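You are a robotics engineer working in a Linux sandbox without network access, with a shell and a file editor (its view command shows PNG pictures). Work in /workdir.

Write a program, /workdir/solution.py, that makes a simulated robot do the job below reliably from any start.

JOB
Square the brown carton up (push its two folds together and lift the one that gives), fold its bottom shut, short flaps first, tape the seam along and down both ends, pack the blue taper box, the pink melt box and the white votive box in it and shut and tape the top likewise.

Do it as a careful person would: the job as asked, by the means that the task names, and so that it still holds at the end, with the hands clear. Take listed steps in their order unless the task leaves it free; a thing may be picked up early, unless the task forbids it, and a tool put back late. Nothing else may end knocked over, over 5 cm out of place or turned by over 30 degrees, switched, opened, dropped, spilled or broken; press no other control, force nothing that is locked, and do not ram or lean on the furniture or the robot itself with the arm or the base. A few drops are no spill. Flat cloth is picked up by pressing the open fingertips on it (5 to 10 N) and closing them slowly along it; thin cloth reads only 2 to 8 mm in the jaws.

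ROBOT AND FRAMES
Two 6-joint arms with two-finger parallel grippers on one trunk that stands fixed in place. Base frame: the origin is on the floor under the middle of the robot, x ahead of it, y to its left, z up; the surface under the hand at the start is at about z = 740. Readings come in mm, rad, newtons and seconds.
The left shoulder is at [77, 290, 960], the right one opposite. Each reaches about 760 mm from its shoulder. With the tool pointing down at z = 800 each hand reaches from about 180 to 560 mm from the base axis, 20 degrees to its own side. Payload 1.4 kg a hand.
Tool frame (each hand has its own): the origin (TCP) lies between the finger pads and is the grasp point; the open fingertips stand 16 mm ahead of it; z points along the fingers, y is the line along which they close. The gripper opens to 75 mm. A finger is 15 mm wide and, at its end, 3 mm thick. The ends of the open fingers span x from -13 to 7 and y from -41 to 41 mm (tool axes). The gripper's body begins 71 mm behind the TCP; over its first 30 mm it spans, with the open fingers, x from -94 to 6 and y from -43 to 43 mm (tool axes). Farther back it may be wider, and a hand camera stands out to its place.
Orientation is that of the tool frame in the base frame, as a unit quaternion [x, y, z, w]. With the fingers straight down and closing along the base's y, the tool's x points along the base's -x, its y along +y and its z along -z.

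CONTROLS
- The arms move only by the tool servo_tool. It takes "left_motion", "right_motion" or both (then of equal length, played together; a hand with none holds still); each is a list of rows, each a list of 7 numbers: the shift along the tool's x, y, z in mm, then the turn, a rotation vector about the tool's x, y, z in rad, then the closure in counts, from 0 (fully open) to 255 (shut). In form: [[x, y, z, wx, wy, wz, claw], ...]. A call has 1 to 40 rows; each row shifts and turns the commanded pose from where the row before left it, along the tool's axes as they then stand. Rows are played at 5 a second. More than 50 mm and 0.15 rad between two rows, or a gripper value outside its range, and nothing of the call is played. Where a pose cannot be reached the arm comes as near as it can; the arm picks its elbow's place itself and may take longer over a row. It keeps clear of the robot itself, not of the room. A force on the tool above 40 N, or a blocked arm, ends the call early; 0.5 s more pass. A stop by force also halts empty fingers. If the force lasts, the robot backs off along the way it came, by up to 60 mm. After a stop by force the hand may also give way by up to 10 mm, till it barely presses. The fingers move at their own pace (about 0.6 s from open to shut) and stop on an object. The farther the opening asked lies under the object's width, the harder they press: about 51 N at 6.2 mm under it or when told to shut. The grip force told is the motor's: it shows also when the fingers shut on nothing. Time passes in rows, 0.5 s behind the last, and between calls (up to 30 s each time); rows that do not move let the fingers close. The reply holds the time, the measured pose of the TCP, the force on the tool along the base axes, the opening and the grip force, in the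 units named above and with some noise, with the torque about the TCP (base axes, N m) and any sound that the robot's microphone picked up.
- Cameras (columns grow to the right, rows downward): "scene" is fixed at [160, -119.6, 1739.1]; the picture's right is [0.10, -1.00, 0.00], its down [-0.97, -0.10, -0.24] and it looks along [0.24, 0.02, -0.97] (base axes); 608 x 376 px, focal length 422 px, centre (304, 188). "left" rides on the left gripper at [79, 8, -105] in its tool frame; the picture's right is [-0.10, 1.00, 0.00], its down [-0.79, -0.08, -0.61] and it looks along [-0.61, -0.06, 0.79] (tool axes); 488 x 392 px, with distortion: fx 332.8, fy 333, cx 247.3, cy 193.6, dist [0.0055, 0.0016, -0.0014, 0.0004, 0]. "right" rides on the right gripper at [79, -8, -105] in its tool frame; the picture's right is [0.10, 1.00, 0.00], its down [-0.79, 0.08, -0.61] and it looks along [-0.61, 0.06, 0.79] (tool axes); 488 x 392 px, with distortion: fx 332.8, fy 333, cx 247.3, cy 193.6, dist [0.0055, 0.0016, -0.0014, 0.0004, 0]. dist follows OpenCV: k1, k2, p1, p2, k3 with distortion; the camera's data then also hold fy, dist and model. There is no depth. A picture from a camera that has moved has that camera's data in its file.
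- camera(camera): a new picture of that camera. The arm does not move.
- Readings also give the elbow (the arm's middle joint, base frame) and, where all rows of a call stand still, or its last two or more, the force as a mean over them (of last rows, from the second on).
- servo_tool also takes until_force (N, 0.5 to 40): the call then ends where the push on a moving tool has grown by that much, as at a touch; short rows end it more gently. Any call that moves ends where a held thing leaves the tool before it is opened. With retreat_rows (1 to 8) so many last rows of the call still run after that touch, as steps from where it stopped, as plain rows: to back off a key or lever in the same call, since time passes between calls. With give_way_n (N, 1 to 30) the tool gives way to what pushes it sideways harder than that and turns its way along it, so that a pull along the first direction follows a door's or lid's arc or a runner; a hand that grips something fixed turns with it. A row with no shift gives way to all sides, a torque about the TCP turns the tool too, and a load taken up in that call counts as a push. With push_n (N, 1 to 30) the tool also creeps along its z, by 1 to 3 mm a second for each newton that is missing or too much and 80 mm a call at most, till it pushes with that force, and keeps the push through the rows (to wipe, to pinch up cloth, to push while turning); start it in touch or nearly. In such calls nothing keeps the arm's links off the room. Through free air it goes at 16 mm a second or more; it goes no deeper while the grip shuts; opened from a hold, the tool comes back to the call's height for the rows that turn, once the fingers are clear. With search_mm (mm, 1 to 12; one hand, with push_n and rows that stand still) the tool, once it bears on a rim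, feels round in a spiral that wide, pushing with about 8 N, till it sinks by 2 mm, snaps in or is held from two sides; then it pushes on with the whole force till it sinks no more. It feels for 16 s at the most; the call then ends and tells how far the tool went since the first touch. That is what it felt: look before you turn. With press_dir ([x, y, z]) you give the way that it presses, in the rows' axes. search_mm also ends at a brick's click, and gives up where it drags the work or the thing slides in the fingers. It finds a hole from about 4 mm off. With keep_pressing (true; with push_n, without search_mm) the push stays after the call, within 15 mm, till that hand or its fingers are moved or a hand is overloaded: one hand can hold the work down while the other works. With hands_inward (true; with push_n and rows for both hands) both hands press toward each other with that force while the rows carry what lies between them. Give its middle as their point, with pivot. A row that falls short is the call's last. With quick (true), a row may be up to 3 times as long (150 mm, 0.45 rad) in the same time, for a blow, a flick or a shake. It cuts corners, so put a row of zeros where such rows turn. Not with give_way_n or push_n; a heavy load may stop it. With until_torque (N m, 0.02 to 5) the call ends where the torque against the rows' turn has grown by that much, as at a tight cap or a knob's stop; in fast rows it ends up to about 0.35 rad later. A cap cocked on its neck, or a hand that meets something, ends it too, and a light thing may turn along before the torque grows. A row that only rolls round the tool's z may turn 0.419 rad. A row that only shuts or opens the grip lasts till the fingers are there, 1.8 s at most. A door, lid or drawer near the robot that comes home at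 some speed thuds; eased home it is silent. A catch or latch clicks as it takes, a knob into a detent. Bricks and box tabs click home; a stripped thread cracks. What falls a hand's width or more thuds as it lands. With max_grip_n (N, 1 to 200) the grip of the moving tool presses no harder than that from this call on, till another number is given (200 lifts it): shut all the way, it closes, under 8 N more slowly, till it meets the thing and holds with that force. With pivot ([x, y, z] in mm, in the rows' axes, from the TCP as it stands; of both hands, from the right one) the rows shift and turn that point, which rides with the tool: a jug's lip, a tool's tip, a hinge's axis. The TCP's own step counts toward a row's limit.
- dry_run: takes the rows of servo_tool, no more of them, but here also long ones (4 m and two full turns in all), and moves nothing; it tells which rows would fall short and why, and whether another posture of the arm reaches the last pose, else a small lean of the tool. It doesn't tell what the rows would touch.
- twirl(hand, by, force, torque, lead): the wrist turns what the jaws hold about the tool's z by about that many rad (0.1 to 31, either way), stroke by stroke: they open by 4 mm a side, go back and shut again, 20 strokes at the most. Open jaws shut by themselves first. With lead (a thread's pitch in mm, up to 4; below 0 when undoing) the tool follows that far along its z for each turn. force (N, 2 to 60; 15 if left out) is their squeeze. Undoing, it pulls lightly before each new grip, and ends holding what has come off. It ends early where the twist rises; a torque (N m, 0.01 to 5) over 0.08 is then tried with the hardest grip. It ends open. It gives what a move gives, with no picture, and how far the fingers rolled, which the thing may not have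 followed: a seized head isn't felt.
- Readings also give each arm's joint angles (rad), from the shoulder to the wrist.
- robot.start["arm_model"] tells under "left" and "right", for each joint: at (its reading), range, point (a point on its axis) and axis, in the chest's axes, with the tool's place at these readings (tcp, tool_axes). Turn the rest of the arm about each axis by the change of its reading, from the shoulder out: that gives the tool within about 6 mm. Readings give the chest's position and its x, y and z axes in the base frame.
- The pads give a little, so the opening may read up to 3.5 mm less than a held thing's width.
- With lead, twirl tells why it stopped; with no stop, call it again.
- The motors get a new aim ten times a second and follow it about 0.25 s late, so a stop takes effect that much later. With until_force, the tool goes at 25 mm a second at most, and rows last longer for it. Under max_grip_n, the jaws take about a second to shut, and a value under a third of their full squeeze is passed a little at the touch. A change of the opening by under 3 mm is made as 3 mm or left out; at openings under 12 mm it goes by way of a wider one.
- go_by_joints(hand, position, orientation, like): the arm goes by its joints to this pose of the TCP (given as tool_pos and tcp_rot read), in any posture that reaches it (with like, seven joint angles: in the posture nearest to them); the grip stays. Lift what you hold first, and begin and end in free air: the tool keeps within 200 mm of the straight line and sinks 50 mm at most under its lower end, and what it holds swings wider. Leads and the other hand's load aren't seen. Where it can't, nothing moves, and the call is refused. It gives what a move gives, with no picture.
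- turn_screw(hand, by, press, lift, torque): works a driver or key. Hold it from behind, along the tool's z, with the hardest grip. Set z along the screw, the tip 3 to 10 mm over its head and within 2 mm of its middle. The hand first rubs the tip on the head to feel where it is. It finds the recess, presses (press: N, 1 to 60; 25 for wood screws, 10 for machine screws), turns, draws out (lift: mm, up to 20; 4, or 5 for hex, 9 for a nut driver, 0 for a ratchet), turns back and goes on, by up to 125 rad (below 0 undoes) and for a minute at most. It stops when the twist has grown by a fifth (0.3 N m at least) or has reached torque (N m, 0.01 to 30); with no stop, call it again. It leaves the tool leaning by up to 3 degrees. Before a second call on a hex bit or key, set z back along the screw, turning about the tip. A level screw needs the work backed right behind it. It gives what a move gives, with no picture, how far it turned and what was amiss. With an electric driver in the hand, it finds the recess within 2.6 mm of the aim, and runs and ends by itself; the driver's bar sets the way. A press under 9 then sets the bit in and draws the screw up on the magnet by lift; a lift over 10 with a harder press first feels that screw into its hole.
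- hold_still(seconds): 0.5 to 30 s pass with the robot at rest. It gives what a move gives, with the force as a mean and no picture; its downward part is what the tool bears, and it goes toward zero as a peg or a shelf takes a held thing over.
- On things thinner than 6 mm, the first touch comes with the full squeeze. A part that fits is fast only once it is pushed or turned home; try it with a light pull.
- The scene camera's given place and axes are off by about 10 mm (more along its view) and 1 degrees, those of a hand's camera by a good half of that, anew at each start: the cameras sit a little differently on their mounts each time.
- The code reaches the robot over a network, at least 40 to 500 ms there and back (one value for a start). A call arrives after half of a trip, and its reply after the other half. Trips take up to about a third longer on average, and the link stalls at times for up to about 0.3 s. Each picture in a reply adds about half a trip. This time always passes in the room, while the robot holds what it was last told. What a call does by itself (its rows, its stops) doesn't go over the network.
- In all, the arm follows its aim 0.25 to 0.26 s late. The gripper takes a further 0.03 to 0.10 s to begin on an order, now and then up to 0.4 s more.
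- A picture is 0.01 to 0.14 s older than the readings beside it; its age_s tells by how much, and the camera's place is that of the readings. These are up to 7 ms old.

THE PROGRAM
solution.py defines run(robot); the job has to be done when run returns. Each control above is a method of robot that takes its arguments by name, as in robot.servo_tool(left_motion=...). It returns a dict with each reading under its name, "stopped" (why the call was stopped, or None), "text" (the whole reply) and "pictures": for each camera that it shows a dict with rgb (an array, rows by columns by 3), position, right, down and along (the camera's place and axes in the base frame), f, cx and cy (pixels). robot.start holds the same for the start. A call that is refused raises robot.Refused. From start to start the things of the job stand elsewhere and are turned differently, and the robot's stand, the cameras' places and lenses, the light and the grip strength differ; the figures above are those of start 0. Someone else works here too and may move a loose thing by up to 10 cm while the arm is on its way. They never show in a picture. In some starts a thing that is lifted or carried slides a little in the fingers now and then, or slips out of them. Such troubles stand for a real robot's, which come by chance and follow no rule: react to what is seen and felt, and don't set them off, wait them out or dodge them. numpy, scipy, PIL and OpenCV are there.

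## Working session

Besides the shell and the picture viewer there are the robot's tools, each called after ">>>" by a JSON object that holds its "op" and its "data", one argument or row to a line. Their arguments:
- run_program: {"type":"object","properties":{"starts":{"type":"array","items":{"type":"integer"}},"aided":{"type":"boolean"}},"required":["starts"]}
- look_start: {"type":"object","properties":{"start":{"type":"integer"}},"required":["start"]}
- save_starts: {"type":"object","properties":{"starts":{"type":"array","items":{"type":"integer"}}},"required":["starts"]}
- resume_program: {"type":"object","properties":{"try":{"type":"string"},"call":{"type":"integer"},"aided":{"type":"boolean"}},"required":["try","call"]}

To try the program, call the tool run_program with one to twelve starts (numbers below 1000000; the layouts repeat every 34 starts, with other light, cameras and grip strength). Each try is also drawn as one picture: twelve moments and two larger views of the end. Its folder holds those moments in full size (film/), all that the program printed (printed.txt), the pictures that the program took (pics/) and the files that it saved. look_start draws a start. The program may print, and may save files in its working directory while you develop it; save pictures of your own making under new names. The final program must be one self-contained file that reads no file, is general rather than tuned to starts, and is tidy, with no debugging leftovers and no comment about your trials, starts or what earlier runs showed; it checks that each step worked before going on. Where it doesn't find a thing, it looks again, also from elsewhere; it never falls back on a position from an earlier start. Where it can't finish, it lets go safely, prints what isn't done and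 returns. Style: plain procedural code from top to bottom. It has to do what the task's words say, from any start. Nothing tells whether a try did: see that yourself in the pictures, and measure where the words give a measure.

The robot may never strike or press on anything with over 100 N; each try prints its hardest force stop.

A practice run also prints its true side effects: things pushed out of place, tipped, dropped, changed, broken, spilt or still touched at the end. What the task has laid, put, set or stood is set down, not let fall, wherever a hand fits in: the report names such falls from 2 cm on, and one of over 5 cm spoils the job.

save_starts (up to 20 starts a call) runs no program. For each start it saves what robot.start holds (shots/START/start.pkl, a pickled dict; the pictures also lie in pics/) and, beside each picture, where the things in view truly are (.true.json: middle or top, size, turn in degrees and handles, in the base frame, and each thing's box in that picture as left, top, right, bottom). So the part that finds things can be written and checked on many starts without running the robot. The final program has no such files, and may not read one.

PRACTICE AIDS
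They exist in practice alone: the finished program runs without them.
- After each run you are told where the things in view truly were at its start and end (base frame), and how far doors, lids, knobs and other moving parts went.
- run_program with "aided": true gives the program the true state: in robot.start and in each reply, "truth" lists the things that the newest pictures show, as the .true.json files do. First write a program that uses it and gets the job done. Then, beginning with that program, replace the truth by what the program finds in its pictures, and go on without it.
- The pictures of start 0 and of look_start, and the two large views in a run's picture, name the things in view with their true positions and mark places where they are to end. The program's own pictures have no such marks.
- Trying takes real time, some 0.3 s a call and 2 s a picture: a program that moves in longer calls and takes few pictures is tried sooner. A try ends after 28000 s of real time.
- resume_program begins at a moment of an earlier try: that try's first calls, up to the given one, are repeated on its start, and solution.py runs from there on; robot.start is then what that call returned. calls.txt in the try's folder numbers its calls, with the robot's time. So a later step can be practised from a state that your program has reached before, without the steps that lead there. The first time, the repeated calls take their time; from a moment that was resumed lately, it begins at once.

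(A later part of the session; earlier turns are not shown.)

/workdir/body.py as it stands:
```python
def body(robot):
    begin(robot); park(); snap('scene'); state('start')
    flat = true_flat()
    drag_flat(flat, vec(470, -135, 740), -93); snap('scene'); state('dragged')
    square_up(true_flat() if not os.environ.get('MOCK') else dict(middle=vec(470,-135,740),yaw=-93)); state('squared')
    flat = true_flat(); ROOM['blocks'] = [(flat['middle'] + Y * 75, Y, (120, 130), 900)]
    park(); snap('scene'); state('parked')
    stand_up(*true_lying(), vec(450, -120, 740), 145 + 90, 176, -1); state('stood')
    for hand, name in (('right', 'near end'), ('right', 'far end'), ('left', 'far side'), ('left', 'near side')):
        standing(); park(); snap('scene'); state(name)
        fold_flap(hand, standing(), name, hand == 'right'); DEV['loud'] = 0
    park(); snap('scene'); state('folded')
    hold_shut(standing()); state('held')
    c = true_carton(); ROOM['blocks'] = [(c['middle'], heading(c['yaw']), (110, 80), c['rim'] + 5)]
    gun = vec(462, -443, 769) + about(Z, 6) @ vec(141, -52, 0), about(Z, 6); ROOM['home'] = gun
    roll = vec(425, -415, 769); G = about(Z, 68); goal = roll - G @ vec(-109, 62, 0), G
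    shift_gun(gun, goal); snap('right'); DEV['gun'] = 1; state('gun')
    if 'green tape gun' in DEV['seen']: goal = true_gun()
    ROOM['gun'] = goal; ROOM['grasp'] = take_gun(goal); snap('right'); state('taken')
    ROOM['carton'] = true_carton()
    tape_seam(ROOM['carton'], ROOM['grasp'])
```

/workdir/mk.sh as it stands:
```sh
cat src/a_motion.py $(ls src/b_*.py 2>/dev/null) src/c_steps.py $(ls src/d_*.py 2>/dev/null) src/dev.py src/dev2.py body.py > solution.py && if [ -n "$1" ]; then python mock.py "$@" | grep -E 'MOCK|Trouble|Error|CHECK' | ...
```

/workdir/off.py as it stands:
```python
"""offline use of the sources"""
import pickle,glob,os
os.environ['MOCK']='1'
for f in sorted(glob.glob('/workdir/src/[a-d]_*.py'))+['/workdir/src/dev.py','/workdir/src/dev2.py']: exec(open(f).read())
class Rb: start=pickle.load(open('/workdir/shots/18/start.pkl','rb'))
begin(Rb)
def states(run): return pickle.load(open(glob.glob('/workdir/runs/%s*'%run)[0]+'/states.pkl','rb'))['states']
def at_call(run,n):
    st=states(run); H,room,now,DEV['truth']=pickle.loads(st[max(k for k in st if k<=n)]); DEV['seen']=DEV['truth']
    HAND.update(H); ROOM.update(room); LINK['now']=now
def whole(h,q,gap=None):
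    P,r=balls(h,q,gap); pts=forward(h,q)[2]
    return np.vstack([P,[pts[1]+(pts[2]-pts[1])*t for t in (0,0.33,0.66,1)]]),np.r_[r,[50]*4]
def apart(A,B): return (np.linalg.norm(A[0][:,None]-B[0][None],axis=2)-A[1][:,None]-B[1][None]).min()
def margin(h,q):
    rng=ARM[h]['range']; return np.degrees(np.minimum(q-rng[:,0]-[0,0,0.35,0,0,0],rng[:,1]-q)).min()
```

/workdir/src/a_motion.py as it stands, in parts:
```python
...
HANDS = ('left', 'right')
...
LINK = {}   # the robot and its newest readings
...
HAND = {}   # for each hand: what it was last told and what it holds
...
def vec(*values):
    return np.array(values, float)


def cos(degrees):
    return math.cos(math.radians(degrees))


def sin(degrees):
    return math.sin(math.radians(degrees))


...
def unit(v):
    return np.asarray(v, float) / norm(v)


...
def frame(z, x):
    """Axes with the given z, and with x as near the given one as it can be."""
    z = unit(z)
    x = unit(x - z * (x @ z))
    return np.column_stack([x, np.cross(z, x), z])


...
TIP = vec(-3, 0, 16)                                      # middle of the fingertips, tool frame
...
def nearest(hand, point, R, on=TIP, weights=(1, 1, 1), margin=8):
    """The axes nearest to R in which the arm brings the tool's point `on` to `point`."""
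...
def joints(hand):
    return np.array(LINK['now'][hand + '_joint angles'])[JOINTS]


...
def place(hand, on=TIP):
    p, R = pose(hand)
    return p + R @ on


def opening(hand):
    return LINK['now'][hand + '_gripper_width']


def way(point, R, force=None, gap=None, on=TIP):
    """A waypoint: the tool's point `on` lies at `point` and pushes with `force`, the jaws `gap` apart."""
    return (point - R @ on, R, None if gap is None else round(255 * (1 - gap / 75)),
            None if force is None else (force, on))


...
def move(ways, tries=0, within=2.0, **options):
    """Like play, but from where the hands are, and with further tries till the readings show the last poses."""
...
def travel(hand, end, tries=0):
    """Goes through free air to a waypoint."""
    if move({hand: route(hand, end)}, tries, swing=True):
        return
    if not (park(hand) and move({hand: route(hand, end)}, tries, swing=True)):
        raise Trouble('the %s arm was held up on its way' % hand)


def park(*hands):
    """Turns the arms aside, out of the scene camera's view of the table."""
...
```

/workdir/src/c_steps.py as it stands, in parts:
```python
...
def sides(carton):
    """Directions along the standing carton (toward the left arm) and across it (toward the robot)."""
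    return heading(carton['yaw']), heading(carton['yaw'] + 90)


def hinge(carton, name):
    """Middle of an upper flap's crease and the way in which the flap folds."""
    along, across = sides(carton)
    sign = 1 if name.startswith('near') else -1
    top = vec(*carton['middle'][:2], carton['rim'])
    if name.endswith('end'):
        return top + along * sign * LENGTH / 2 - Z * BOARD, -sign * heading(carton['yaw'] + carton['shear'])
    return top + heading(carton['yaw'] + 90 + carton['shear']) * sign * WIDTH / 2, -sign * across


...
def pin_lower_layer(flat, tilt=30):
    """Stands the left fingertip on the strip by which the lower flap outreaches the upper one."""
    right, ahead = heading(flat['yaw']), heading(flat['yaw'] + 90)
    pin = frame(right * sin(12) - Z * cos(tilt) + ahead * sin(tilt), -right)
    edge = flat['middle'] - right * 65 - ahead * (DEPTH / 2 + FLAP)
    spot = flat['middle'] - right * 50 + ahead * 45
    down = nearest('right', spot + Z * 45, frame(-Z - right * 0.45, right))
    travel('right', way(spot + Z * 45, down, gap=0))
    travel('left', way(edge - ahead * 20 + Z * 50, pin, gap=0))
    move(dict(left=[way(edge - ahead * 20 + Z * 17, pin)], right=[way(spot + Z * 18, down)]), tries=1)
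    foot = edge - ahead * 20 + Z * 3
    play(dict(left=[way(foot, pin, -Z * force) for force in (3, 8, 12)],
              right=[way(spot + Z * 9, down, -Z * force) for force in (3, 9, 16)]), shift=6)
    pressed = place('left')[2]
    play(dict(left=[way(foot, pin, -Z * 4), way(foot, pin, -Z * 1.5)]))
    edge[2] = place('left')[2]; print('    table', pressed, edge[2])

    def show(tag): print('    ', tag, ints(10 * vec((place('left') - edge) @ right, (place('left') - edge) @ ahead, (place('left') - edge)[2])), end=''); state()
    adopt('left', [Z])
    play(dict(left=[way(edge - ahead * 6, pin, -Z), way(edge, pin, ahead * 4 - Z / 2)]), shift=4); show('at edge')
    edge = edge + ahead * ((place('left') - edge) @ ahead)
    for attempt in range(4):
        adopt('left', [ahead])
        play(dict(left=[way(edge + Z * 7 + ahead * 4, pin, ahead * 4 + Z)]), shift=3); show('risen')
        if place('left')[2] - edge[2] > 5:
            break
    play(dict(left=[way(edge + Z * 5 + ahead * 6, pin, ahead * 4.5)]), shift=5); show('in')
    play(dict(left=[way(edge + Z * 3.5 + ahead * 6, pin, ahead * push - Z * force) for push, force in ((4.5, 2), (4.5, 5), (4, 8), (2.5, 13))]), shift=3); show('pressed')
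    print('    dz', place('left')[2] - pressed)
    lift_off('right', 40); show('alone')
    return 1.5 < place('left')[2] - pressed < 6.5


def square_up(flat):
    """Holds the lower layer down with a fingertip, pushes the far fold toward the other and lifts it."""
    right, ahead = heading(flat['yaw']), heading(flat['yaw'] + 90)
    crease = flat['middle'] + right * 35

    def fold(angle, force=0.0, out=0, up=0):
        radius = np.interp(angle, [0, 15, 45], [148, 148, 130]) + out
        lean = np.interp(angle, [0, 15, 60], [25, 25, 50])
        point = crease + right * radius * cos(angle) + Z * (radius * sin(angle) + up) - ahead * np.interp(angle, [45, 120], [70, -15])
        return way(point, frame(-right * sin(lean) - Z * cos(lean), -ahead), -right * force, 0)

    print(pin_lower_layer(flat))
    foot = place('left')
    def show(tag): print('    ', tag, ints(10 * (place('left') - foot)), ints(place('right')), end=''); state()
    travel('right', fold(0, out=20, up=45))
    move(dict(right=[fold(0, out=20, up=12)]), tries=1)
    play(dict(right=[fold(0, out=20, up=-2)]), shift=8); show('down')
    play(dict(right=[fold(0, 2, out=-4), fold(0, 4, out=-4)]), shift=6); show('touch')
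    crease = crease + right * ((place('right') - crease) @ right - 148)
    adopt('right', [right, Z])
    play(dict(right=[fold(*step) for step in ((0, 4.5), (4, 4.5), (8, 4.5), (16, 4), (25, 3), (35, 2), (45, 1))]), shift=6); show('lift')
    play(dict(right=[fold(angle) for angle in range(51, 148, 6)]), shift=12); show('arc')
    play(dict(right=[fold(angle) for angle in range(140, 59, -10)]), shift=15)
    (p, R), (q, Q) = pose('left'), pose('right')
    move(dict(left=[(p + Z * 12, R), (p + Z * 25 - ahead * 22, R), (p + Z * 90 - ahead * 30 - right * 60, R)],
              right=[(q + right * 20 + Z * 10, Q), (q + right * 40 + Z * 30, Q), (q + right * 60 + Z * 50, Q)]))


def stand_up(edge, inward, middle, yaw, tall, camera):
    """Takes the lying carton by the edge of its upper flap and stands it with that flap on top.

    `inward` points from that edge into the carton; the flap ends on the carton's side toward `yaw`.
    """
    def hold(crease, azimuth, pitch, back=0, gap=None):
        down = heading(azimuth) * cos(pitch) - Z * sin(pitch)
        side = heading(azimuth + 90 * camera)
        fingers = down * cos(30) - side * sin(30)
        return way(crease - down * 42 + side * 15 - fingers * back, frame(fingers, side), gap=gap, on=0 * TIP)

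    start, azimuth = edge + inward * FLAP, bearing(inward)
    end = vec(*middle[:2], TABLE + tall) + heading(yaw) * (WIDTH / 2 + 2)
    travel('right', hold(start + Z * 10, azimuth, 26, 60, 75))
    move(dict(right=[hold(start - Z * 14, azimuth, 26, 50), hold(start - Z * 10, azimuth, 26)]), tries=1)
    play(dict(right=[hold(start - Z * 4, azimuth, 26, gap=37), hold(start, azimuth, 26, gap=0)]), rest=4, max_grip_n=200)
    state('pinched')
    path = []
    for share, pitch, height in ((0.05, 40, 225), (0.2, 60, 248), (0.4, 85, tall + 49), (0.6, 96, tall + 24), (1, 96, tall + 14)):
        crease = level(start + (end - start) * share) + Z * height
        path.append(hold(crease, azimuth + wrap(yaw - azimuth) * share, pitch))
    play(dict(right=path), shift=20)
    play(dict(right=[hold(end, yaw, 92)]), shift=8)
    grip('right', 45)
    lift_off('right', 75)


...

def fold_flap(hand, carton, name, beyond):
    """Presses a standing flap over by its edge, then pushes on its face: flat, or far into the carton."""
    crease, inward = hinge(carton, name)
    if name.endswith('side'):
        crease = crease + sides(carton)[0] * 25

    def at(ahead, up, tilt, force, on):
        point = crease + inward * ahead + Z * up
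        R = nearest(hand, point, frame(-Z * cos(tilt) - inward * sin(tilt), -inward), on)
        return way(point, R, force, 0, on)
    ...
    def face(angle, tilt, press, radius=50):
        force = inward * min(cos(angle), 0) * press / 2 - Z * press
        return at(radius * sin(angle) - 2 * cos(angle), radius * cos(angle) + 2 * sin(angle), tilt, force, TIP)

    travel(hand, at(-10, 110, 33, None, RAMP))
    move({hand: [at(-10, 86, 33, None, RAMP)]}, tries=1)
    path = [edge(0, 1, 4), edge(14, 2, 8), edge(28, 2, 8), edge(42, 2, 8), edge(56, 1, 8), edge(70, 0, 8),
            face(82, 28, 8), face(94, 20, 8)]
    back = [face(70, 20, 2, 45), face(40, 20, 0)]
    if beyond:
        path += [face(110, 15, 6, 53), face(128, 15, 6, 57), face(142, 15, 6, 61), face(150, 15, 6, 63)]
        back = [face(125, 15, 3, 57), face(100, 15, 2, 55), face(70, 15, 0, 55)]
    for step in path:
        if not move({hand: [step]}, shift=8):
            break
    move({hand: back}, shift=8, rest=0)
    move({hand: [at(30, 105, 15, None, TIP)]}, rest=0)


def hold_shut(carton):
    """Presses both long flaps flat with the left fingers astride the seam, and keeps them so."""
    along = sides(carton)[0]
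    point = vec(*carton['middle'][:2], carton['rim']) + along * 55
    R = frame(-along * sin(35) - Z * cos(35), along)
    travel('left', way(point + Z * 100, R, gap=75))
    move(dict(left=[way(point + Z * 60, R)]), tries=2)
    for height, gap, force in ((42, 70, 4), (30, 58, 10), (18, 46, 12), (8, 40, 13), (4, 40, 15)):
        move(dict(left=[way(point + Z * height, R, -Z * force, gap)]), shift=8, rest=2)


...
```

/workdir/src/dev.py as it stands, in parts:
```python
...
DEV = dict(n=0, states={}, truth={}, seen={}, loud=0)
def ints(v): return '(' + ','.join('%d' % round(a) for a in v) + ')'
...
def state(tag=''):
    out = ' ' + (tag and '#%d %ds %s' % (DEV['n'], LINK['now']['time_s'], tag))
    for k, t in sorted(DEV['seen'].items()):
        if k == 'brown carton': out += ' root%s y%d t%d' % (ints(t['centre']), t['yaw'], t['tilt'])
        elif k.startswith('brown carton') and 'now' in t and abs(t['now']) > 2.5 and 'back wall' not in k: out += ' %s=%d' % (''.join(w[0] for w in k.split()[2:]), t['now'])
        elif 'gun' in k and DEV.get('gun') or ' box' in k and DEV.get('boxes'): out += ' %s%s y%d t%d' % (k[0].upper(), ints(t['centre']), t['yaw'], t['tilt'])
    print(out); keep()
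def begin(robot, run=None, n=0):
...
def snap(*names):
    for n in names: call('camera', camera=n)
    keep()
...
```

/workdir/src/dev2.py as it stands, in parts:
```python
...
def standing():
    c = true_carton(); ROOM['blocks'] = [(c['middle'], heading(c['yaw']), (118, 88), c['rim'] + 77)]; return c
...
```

>>> {"op": "run_program", "data": {
  "starts": [18],
  "aided": true
}}

```text
start 18: the program ran to its end; ended at 290 s after 116 calls; force stops 1, the hardest at 40 N; side effects: none; picture: runs/057_start18/film.png
truly, at the start (base frame, mm): brown carton middle [428.0, -55.0, 742.0], turned -90.0 degrees; blue taper box middle [398.0, 200.0, 753.0], turned 2.0 degrees; brown carton inside top [383.0, -55.0, 818.0], turned -90.0 degrees; pink melt box middle [396.0, 118.0, 757.0], turned 5.0 degrees; white votive box middle [628.0, 174.0, 760.0], turned -110.0 degrees; purple wax rosette middle [398.0, 336.0, 766.0], turned 132.0 degrees; teal wax rosette middle [458.0, 336.0, 766.0], turned -154.0 degrees; brown carton front bottom flap middle [339.0, -55.0, 742.0], turned to 0.0 degrees (shut 90.0, open 0.0); brown carton left bottom flap middle [343.0, -25.0, 748.0], turned to 0.0 degrees (shut 90.0, open 0.0); pink wax bloom middle [398.0, 394.0, 766.0], turned 95.0 degrees; brown carton back bottom flap middle [339.0, -205.0, 751.0], turned to 0.0 degrees (shut 90.0, open 0.0); plant board middle [458.0, 365.0, 750.0], turned -90.0 degrees; tall wax cactus middle [518.0, 365.0, 782.0], turned -117.0 degrees; brown carton left wall middle [428.0, -25.0, 748.0], turned to 2.0 degrees (shut 90.0, open 0.0); brown carton back wall middle [428.0, -205.0, 751.0], turned to 178.0 degrees (shut 90.0, open 0.0); brown carton left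 top flap middle [513.0, -25.0, 748.0], turned to 0.0 degrees (shut 90.0, open 0.0)
truly, at the end (base frame, mm): brown carton middle [560.0, 29.0, 742.0], turned -123.0 degrees; blue taper box middle [398.0, 200.0, 753.0], turned 2.0 degrees; brown carton inside top [522.0, 53.0, 818.0], turned -123.0 degrees; pink melt box middle [391.0, 135.0, 757.0], turned 13.0 degrees; white votive box middle [639.0, 205.0, 760.0], turned -117.0 degrees; pink wax bloom middle [398.0, 394.0, 766.0], turned 95.0 degrees; green tape gun middle [462.0, -443.0, 769.0], turned 5.0 degrees; concrete candle trough middle [478.0, 590.0, 763.0], turned -90.0 degrees; purple wax rosette middle [398.0, 336.0, 766.0], turned 132.0 degrees
truly, parts that move: brown carton front bottom flap turns from 90 (shut) to 0 (open) degrees: 0 at the start, -0.1 to 5.2 on the way, 0 at the end; brown carton left bottom flap turns from 90 (shut) to 0 (open) degrees: 0 at the start, -1.8 to 1.3 on the way, 0.4 at the end; brown carton back bottom flap turns from 90 (shut) to 0 (open) degrees: 0 at the start, -1.2 to 0.9 on the way, 0.3 at the end; brown carton left wall turns from 90 (shut) to 0 (open) degrees: 2 at the start, 2 to 134.7 on the way, 16.8 at the end; brown carton back wall turns from 90 (shut) to 0 (open) degrees: 178 at the start, 45.3 to 178 on the way, 163.2 at the end; brown carton left top flap turns from 90 (shut) to 0 (open) degrees: 0 at the start, 0 to 1.2 on the way, 0.3 at the end; brown carton front top flap turns from 90 (shut) to 0 (open) degrees: 0 at the start, -0.1 to 1.2 on the way, 0 at the end; brown carton back top flap turns from 90 (shut) to 0 (open) degrees: 0 at the start, 0 to 0 on the way, 0 at the end
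 #2 5s start root(428,-55,742) y-90 t0
 #14 35s dragged root(480,-59,742) y-95 t0
    table 735.1612273601366 737.3407844903065
     at edge (58,-49,6)  root(480,-59,742) y-95 t0
     risen (51,7,20)  root(480,-59,742) y-95 t0
     risen (-16,31,24)  root(483,-58,742) y-96 t0
     risen (-63,84,84)  root(484,-57,742) y-97 t0
     in (-68,84,70)  root(484,-57,742) y-97 t0
     pressed (-76,59,10)  root(484,-57,742) y-97 t0
    dz 3.174106879695728
     alone (-76,58,10)  root(484,-57,742) y-97 t0
True
     down (5,-1,1) (384,-329,744)  root(484,-57,742) y-97 t0
     touch (6,0,1) (389,-301,741)  root(484,-57,742) y-97 t0
     lift (68,106,-3) (400,-261,820)  root(491,-43,743) y-95 t2 lw=33
   #34 stopped in row 34 (left hand): the force on the tool passed its limit at 40 N (the readings are from after the stop); the commanded pose is now the measured one
     arc (200,133,16) (469,-32,849)  root(523,-31,742) y-81 t0 lw=134
 #36 101s squared root(509,-97,742) y-89 t0 lw=80
 #38 110s parked root(509,-97,742) y-89 t0
 #42 122s pinched root(523,-30,742) y-116 t0 lw=81 rw=81
 #46 134s stood root(523,-30,742) y-116 t0 lw=81 rw=81
 #48 137s near end root(523,-30,742) y-116 t0
 #67 182s far end root(556,30,742) y-117 t0
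 #87 226s far side root(562,25,742) y-121 t0
 #102 258s near side root(562,25,742) y-121 t0
   #105 left hand out of reach, approached as far as the arm can: row 1 (row 1: joint 4 at its end (1 is at the shoulder); short by 11.0 mm and 0.017 rad)
   #112 left hand out of reach, approached as far as the arm can: row 3 (row 3: the arm can't take that pose from this posture; short by 7.0 mm and 0.017 rad)
 #116 289s folded root(560,29,742) y-123 t0
route:388 <- travel:412 <- hold_shut:619 <- body:827 <- run:766 Trouble('a pose is out of reach')
```

View /workdir/runs/057_start18/film.png

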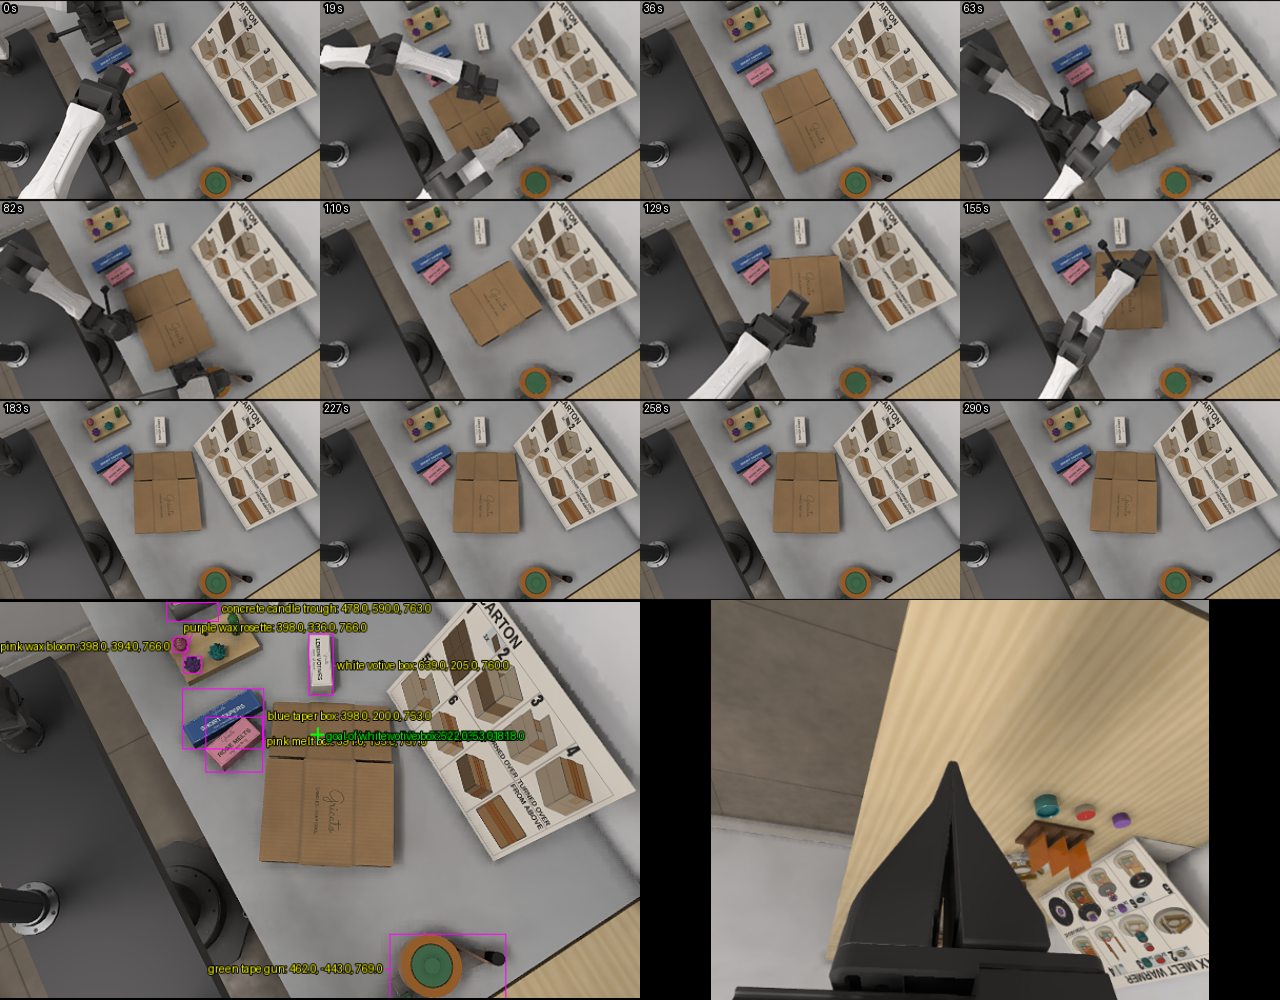

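```bash
cd /workdir && sed -n '30,44p' runs/057_start18/calls.txt | cut -c1-150; ls runs/057_start18/film; python - <<'EOF'
exec(open('off.py').read())
st=states('057')
for k in sorted(st):
    if 31<=k<=46:
        H,room,now,T=pickle.loads(st[k]); LINK['now']=now; HAND.update(H)
        print(k,[(ints(place(h)),ints(now[h+'_ft_force']),int(opening(h))) for h in HANDS], T['brown carton']['centre'], T['brown carton']['yaw'], int(apart(whole('left',joints('left')),whole('right',joints('right')))))
EOF
```

```text
30 78.0 s servo_tool
31 79.4 s servo_tool
32 81.8 s servo_tool
33 87.0 s servo_tool
34 94.7 s servo_tool
35 99.6 s servo_tool
36 101.8 s servo_tool
37 110.3 s servo_tool
38 110.7 s camera
39 117.6 s servo_tool
40 119.2 s servo_tool
41 120.4 s servo_tool
42 122.5 s servo_tool
43 129.4 s servo_tool
44 130.8 s servo_tool
00_0s.png
01_19s.png
02_36s.png
03_63s.png
04_82s.png
05_110s.png
06_129s.png
07_155s.png
08_183s.png
09_227s.png
10_258s.png
11_290s.png
31 [('(356,-51,738)', '(-4,0,10)', 0), ('(384,-329,744)', '(-1,1,7)', 0)] [484.0, -57.0, 742.0] -97.0 206
32 [('(356,-50,738)', '(-5,2,13)', 0), ('(389,-301,741)', '(3,-5,2)', 0)] [484.0, -57.0, 742.0] -97.0 182
33 [('(363,-40,738)', '(-2,3,11)', 0), ('(400,-261,820)', '(0,-7,0)', 0)] [491.0, -43.0, 743.0] -95.0 149
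34 [('(376,-37,740)', '(0,1,0)', 0), ('(469,-32,849)', '(-1,0,0)', 0)] [523.0, -31.0, 742.0] -81.0 41
35 [('(375,-37,740)', '(0,-1,0)', 0), ('(408,-211,880)', '(4,-1,5)', 0)] [509.0, -97.0, 746.0] -89.0 120
36 [('(353,9,866)', '(1,-4,-2)', 0), ('(404,-276,918)', '(-5,4,0)', 0)] [509.0, -97.0, 742.0] -89.0 226
37 [('(163,584,1022)', '(-1,1,-3)', 0), ('(161,-580,1025)', '(2,-2,3)', 0)] [509.0, -97.0, 742.0] -89.0 512
38 [('(163,584,1022)', '(-1,1,-3)', 0), ('(161,-580,1025)', '(2,-2,3)', 0)] [509.0, -97.0, 742.0] -89.0 512
39 [('(164,582,1023)', '(0,1,-2)', 0), ('(383,-160,934)', '(4,1,0)', 75)] [506.0, -65.0, 742.0] -104.0 424
40 [('(164,582,1023)', '(0,0,-2)', 0), ('(435,-123,901)', '(-3,-3,4)', 75)] [517.0, -35.0, 742.0] -115.0 419
41 [('(164,582,1023)', '(0,0,-3)', 0), ('(429,-129,894)', '(0,0,2)', 75)] [517.0, -35.0, 742.0] -115.0 420
42 [('(164,582,1023)', '(0,0,-2)', 0), ('(433,-129,905)', '(1,0,-5)', 0)] [523.0, -30.0, 742.0] -116.0 426
43 [('(164,583,1024)', '(0,0,-1)', 0), ('(400,-183,961)', '(-4,-4,-2)', 0)] [523.0, -30.0, 742.0] -116.0 395
44 [('(164,583,1025)', '(0,1,-2)', 0), ('(401,-182,946)', '(-4,-3,-3)', 0)] [523.0, -30.0, 742.0] -116.0 393
45 [('(164,583,1025)', '(0,1,-1)', 0), ('(401,-182,946)', '(-4,-3,-3)', 45)] [523.0, -30.0, 742.0] -116.0 392
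46 [('(164,583,1025)', '(1,0,-2)', 0), ('(401,-181,1024)', '(-2,-4,-4)', 45)] [523.0, -30.0, 742.0] -116.0 389
```

```bash
cd /workdir && python - <<'EOF'
s=open('src/c_steps.py').read()
s=s.replace("pin = frame(right * sin(12) - Z * cos(tilt) + ahead * sin(tilt), -right)","pin = frame(right * sin(14) - Z * cos(tilt) + ahead * sin(tilt), ahead * 0.42 - right)")
s=s.replace("for force in (3, 9, 16)]","for force in (3, 10, 19)]")
s=s.replace("ahead * 4 - Z / 2","ahead * 3.5 - Z / 2").replace("pin, ahead * 4 + Z)","pin, ahead * 3.5 + Z)").replace("ahead * 6, pin, ahead * 4.5)","ahead * 6, pin, ahead * 4)").replace("((4.5, 2), (4.5, 5), (4, 8), (2.5, 13))","((4, 2), (4.5, 5), (4, 8), (2.5, 14))")
s=s.replace("range(51, 148, 6)","range(54, 145, 6)")
s=s.replace("""    travel('right', hold(start + Z * 10, azimuth, 26, 60, 75))
    move(dict(right=[hold(start - Z * 14, azimuth, 26, 50), hold(start - Z * 10, azimuth, 26)]), tries=1)""","""    travel('right', hold(start + Z * 10, azimuth, 26, 105, 75))
    move(dict(right=[hold(start - Z * 20, azimuth, 26, 70)]), tries=1)
    move(dict(right=[hold(start - Z * 16, azimuth, 26, 40), hold(start - Z * 8, azimuth, 26)]), tries=1)""")
open('src/c_steps.py','w').write(s)
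s=open('body.py').read()
s=s.replace("(120, 130), 900)]","(140, 130), 900)]")
s=s.replace("state('stood')","snap('scene'); state('stood')\n    if not os.environ.get('MOCK') and DEV['truth']['brown carton']['centre'][2] < 840: return")
open('body.py','w').write(s); open('body_full.py','w').write(s)
EOF
python - <<'EOF'
import os; os.chdir('/workdir'); exec(open('off.py').read())
right,ahead=-Y,X
pin = frame(right * sin(14) - Z * cos(30) + ahead * sin(30), ahead * 0.42 - right)
for name,p in dict(corner=(6,48,-60),corner2=(6,-48,-60),far=(-94,48,-60),far2=(-94,-48,-60),t1=(4.5,3,16),t2=(4.5,-3,16),t3=(-10.5,3,16),t4=(-10.5,-3,16),cam=(93,0,-118)).items():
    d=pin@(vec(*p)-TIP); print(name,'right %.1f ahead %.1f up %.1f'%(d@right,d@ahead,d[2]))
EOF
sh mk.sh 18 | grep -v 'fold_flap\|roll'
```

```text
corner right -10.5 ahead 3.9 up 89.6
corner2 right -41.8 ahead -70.6 up 37.9
far right 81.1 ahead -36.2 up 92.1
far2 right 49.8 ahead -110.7 up 40.3
t1 right -5.9 ahead 5.3 up 1.4
t2 right -7.8 ahead 0.7 up -1.8
t3 right 7.8 ahead -0.7 up 1.8
t4 right 5.9 ahead -5.3 up -1.4
cam right -119.4 ahead -26.6 up 110.5
CHECK #10 apart 128 shelf 168 margin 2 drag_flat:480
CHECK #164 apart 20 shelf 109 margin 33 tape_seam:711
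MOCK END, time 378
```

>>> {"op": "run_program", "data": {
  "starts": [18],
  "aided": true
}}

```text
start 18: the program ran to its end; ended at 304 s after 120 calls; force stops 0; side effects: none; picture: runs/058_start18/film.png
truly, at the start (base frame, mm): brown carton middle [428.0, -55.0, 742.0], turned -90.0 degrees; blue taper box middle [398.0, 200.0, 753.0], turned 2.0 degrees; brown carton inside top [383.0, -55.0, 818.0], turned -90.0 degrees; pink melt box middle [396.0, 118.0, 757.0], turned 5.0 degrees; white votive box middle [628.0, 174.0, 760.0], turned -110.0 degrees; purple wax rosette middle [398.0, 336.0, 766.0], turned 132.0 degrees; teal wax rosette middle [458.0, 336.0, 766.0], turned -154.0 degrees; brown carton front bottom flap middle [339.0, -55.0, 742.0], turned to 0.0 degrees (shut 90.0, open 0.0); brown carton left bottom flap middle [343.0, -25.0, 748.0], turned to 0.0 degrees (shut 90.0, open 0.0); pink wax bloom middle [398.0, 394.0, 766.0], turned 95.0 degrees; brown carton back bottom flap middle [339.0, -205.0, 751.0], turned to 0.0 degrees (shut 90.0, open 0.0); plant board middle [458.0, 365.0, 750.0], turned -90.0 degrees; tall wax cactus middle [518.0, 365.0, 782.0], turned -117.0 degrees; brown carton left wall middle [428.0, -25.0, 748.0], turned to 2.0 degrees (shut 90.0, open 0.0); brown carton back wall middle [428.0, -205.0, 751.0], turned to 178.0 degrees (shut 90.0, open 0.0); brown carton left top flap middle [513.0, -25.0, 748.0], turned to 0.0 degrees (shut 90.0, open 0.0)
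truly, at the end (base frame, mm): brown carton middle [615.0, 54.0, 862.0], turned 82.0 degrees; blue taper box middle [398.0, 201.0, 753.0], turned 3.0 degrees; brown carton inside top [550.0, 63.0, 922.0], turned 82.0 degrees; pink melt box middle [393.0, 140.0, 757.0], turned 15.0 degrees; white votive box middle [642.0, 181.0, 760.0], turned -105.0 degrees; pink wax bloom middle [398.0, 394.0, 766.0], turned 95.0 degrees; green tape gun middle [462.0, -443.0, 769.0], turned 6.0 degrees; concrete candle trough middle [478.0, 590.0, 763.0], turned -90.0 degrees
truly, parts that move: brown carton front bottom flap turns from 90 (shut) to 0 (open) degrees: 0 at the start, -1.2 to 13.8 on the way, 0.2 at the end; brown carton left bottom flap turns from 90 (shut) to 0 (open) degrees: 0 at the start, -2.6 to 159 on the way, 92.3 at the end; brown carton back bottom flap turns from 90 (shut) to 0 (open) degrees: 0 at the start, -22.8 to 15.2 on the way, 2.3 at the end; brown carton left wall turns from 90 (shut) to 0 (open) degrees: 2 at the start, 2 to 135 on the way, 88 at the end; brown carton back wall turns from 90 (shut) to 0 (open) degrees: 178 at the start, 45 to 178 on the way, 92 at the end; brown carton left top flap turns from 90 (shut) to 0 (open) degrees: 0 at the start, 0 to 0.1 on the way, 0.1 at the end; brown carton front top flap turns from 90 (shut) to 0 (open) degrees: 0 at the start, -10.2 to 18.8 on the way, 7.4 at the end; brown carton back top flap turns from 90 (shut) to 0 (open) degrees: 0 at the start, -19.9 to 12.6 on the way, -7.2 at the end
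 #2 5s start root(428,-55,742) y-90 t0
 #14 36s dragged root(479,-60,742) y-96 t0
    table 734.0012850321258 736.1820567629496
     at edge (150,-52,3)  root(481,-59,742) y-96 t0
     risen (-38,13,15)  root(482,-59,742) y-97 t0
     risen (-38,12,20)  root(482,-59,742) y-97 t0
     risen (-22,57,87)  root(482,-59,742) y-97 t0
     in (-24,59,75)  root(482,-59,742) y-97 t0 lbf=-2
     pressed (-31,34,1)  root(482,-59,742) y-97 t0
    dz 2.2476179121314317
     alone (-31,33,1)  root(482,-59,742) y-97 t0
True
     down (9,0,0) (383,-330,742)  root(483,-59,742) y-97 t0
     touch (10,0,1) (385,-303,740)  root(483,-59,742) y-97 t0
     lift (55,47,1) (395,-261,824)  root(488,-51,742) y-95 t1 lw=38
     arc (80,50,0) (494,-63,826)  root(490,-47,742) y-94 t0 lbf=3 lw=135
 #36 103s squared root(491,-47,742) y-94 t0 lw=79
 #38 112s parked root(491,-47,742) y-94 t0
 #44 127s pinched root(488,-28,745) y-99 t4 bbf=-22 ftf=3 lw=70 rw=70
 #49 138s stood root(519,-79,866) y142 t90 bbf=-5 lw=81
 #51 143s near end root(519,-79,866) y142 t90
 #70 180s far end root(508,-68,866) y134 t90
 #90 225s far side root(502,-64,866) y130 t90
   #101 stopped in row 9 (left hand): the arm was blocked (hand on something outside); the commanded pose is now the measured one
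 #106 268s near side root(460,-104,866) y130 t90 bbf=-8
   #116 stopped in row 5 (left hand): the arm was blocked (hand on something outside); the commanded pose is now the measured one
 #120 303s folded root(615,54,862) y82 t77
route:388 <- travel:412 <- hold_shut:620 <- body:829 <- run:767 Trouble('a pose is out of reach')
```

View /workdir/runs/058_start18/film.png

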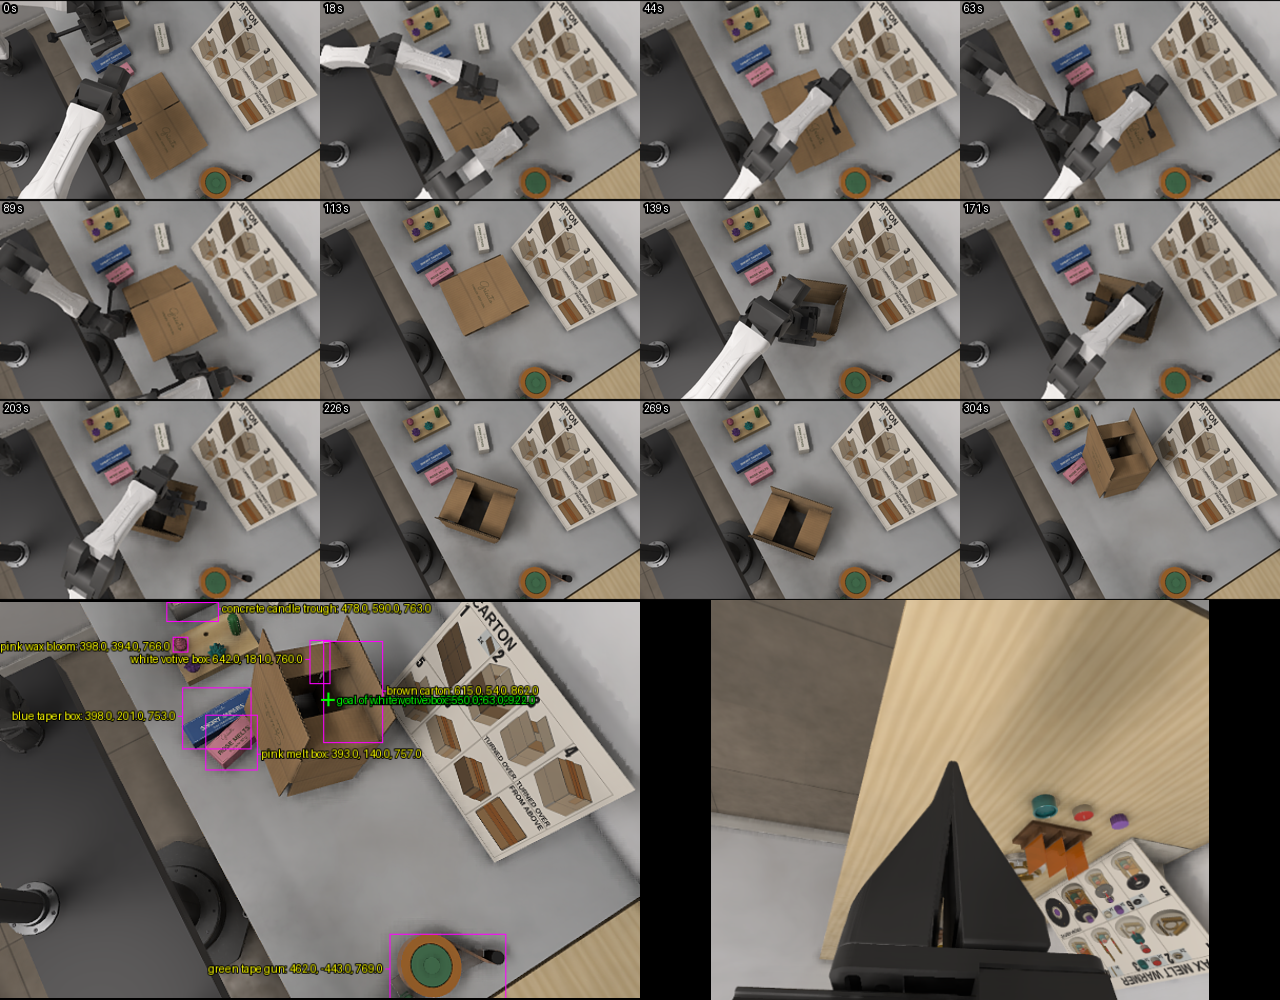

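```bash
cd /workdir && cat > tr.py <<'EOF'
"""tr.py RUN first last : hands and carton per call"""
import sys
exec(open('off.py').read())
st=states(sys.argv[1])
for k in sorted(st):
    if int(sys.argv[2])<=k<=int(sys.argv[3]):
        H,room,now,T=pickle.loads(st[k]); LINK['now']=now; HAND.update(H); DEV['truth']=DEV['seen']=T
        out='#%d'%k
        for h in (sys.argv[4:] or HANDS):
            g=H[h]['goal']; out+=' %s%s e%s F%s w%d'%(h[0].upper(),ints(place(h)),ints(place(h)-g[0]-g[1]@TIP),ints(now[h+'_ft_force']),opening(h))
        print(out,end=''); state()
EOF
python tr.py 058 38 49 right; python tr.py 058 52 90 right | awk 'NR%2==0'
```

```text
#38 R(161,-580,1027) e(0,0,0) F(2,-3,3) w0  root(491,-47,742) y-94 t0 lw=79
#39 R(323,-121,955) e(0,0,0) F(2,2,2) w75  root(491,-47,742) y-94 t0 lw=79 rw=79
#40 R(355,-107,908) e(0,0,0) F(-2,-1,2) w75  root(491,-47,742) y-94 t0 lw=79 rw=79
#41 R(356,-104,919) e(0,0,0) F(0,2,-2) w75  root(491,-47,742) y-94 t0 lw=79 rw=79
#42 R(414,-74,899) e(0,0,0) F(-4,-2,2) w75  root(491,-47,742) y-94 t0 lw=79 rw=79
#43 R(410,-74,896) e(-2,0,-1) F(2,1,0) w75  root(491,-47,742) y-94 t0 lw=79 rw=79
#44 R(416,-72,916) e(4,2,11) F(2,0,-3) w2  root(488,-28,745) y-99 t4 bbf=-22 ftf=3 lw=70 rw=70
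#45 R(400,-181,956) e(-1,2,-4) F(-4,-2,-3) w2  root(521,-87,879) y143 t91 bbf=-5 lw=77 rw=77
#46 R(405,-180,952) e(4,1,6) F(-5,-4,0) w2  root(523,-83,876) y142 t91 bbf=-3 lw=82 rw=82
#47 R(403,-181,947) e(0,0,0) F(0,-2,-1) w44  root(519,-79,866) y142 t90 bbf=-5 lw=81 rw=81
#48 R(403,-182,1021) e(0,-1,-2) F(-4,-2,-2) w44  root(519,-79,866) y142 t90 bbf=-5 lw=81 rw=81
#49 R(403,-182,1021) e(0,0,0) F(-4,-2,-2) w44  root(519,-79,866) y142 t90 bbf=-5 lw=81 rw=81
#53 R(363,-39,995) e(0,0,0) F(-6,-1,-2) w0  root(519,-79,866) y142 t90 bbf=-5 lw=81 rw=81
#55 R(365,-47,982) e(0,0,0) F(-7,-1,-1) w0  root(521,-80,866) y142 t90 bbf=-5 lw=81 rw=81
#57 R(383,-68,977) e(0,0,0) F(-6,1,4) w0  root(526,-87,866) y142 t90 bbf=-5 lw=78 rbf=18 rw=78
#59 R(407,-89,953) e(0,0,0) F(-6,-2,5) w0  root(528,-84,866) y141 t90 bbf=-9 ftf=3 lw=79 rbf=51 rw=79
#61 R(412,-98,927) e(0,0,0) F(-7,-2,4) w0  root(523,-87,866) y138 t90 bbf=-9 lw=85 rbf=72 rw=85
#63 R(413,-97,902) e(0,0,0) F(0,1,6) w0  root(520,-91,866) y136 t90 bbf=-8 lw=87 rbf=103 rw=87
#65 R(409,-101,863) e(0,0,0) F(3,-1,4) w0  root(520,-92,866) y136 t90 bbf=-8 lw=85 rbf=142 rw=85
#67 R(419,-108,935) e(0,0,0) F(7,2,1) w0  root(508,-68,866) y134 t90 bbf=-8 lw=87 rbf=90 rw=87
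#69 R(163,-574,1020) e(1,7,-6) F(1,-4,4) w0  root(508,-68,866) y134 t90 bbf=-8 lw=87 rbf=90 rw=87
#71 R(540,-214,1019) e(0,0,0) F(-5,-3,-2) w0  root(508,-68,866) y134 t90 bbf=-8 lw=87 rbf=90 rw=87
#73 R(549,-224,986) e(0,0,0) F(6,2,1) w0  root(508,-68,866) y134 t90 bbf=-8 lw=87 rbf=90 rw=87
#75 R(531,-199,977) e(0,0,0) F(6,0,8) w0  root(509,-67,866) y134 t90 bbf=-8 lbf=22 lw=86 rbf=79 rw=86
#77 R(506,-179,959) e(0,0,0) F(6,2,4) w0  root(502,-64,866) y134 t90 bbf=-8 lbf=47 lw=88 rbf=79 rw=88
#79 R(497,-169,941) e(0,0,0) F(2,-1,4) w0  root(502,-64,866) y134 t90 bbf=-8 lbf=65 lw=88 rbf=79 rw=88
#81 R(503,-163,929) e(0,0,0) F(-5,-4,4) w0  root(501,-62,866) y134 t90 bbf=-8 lbf=67 lw=87 rbf=79 rw=87
#83 R(481,-150,857) e(0,0,0) F(-1,0,2) w0  root(491,-62,866) y130 t90 bbf=-8 lbf=156 lw=87 rbf=92 rw=87
#85 R(499,-173,857) e(0,0,0) F(-2,1,4) w0  root(507,-80,866) y130 t90 bbf=-8 lbf=159 lw=87 rbf=98 rw=87
#87 R(505,-172,1024) e(0,0,0) F(1,1,-2) w0  root(502,-64,866) y130 t90 bbf=-8 lbf=100 lw=87 rbf=67 rw=87
#90 R(161,-583,1028) e(-1,-2,2) F(2,-4,4) w0  root(502,-64,866) y130 t90 bbf=-8 lbf=100 lw=87 rbf=67 rw=87
```

```bash
cd /workdir
python - <<'EOF'
s=open('src/c_steps.py').read()
s=s.replace("def fold_flap(hand, carton, name, beyond):","def fold_flap(hand, carton, name):")
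s=s.replace('''then pushes on its face: flat, or far into the carton."""''','''then pushes its face flat."""''')
a=s.index("    if beyond:\n"); b=s.index("    for step in path:")
s=s[:a]+'''    if name.endswith('end'):
        path.append(face(106, 15, 7))
'''+s[b:]
s=s.replace("def hold_shut(carton):",'''def crease_flap(carton, name):
    """Squeezes a half-folded short flap toward the inside of its wall, so that it stays down."""
    crease, inward = hinge(carton, name)
    across = unit(np.cross(Z, inward))
    across = across * np.sign(across @ sides(carton)[1])

    def at(outer, gap, up, press=0):
        point = crease + inward * (gap / 2 - outer) + across * 22 + Z * up
        return way(point, nearest('right', point, frame(across * 0.08 - Z, across), weights=(1, 1, 1)), -Z * press, gap)

    travel('right', at(15, 58, 95))
    move(dict(right=[at(15, 58, 55)]), tries=1)
    for up, press in ((30, 3), (8, 6), (-15, 6), (-34, 5), (-46, 4)):
        move(dict(right=[at(13, 56, up, press)]), shift=8)
    for gap in (40, 25):
        move(dict(right=[at(5, gap, -46, 3)]), rest=3, max_grip_n=25)
    move(dict(right=[at(7, 42, -46, 2), at(10, 56, -36, 1), at(13, 60, -10), at(15, 62, 30)]), shift=8)
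    move(dict(right=[at(15, 62, 100)]), rest=0)


def hold_shut(carton):''')
open('src/c_steps.py','w').write(s)
EOF
cat > body.py <<'EOF'
def body(robot):
    begin(robot, '058', 51)
    for name in ('near end', 'far end'):
        fold_flap('right', standing(), name); state(name); DEV['loud'] = 1
        crease_flap(standing(), name); DEV['loud'] = 0; park(); snap('scene'); state('creased')
    for name in ('far side', 'near side'):
        DEV['loud'] = 1; fold_flap('left', standing(), name); DEV['loud'] = 0; park(); snap('scene'); state(name)
    hold_shut(standing()); state('held')
EOF
sh mk.sh 058 51
```

```text
CHECK #107 apart 250 shelf 216 margin 2 fold_flap:608
CHECK #108 apart 238 shelf 207 margin 0 fold_flap:608
CHECK #109 apart 229 shelf 196 margin 0 fold_flap:608
CHECK #110 apart 221 shelf 183 margin -4 fold_flap:608
CHECK #111 apart 224 shelf 183 margin -3 fold_flap:608
CHECK #112 apart 233 shelf 192 margin 0 fold_flap:608
CHECK #113 apart 248 shelf 199 margin 0 fold_flap:610
CHECK #114 apart 259 shelf 248 margin 2 fold_flap:611
CHECK #118 apart 238 shelf 159 margin -5 fold_flap:600
CHECK #119 apart 239 shelf 231 margin -2 fold_flap:601
CHECK #120 apart 242 shelf 230 margin -2 fold_flap:608
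CHECK #121 apart 253 shelf 227 margin -1 fold_flap:608
CHECK #122 apart 269 shelf 234 margin -1 fold_flap:608
CHECK #123 apart 279 shelf 233 margin -2 fold_flap:608
CHECK #124 apart 292 shelf 236 margin 2 fold_flap:608
CHECK #125 apart 298 shelf 231 margin 0 fold_flap:608
CHECK #129 apart 252 shelf 262 margin 1 fold_flap:611
MOCK END, time 181
```

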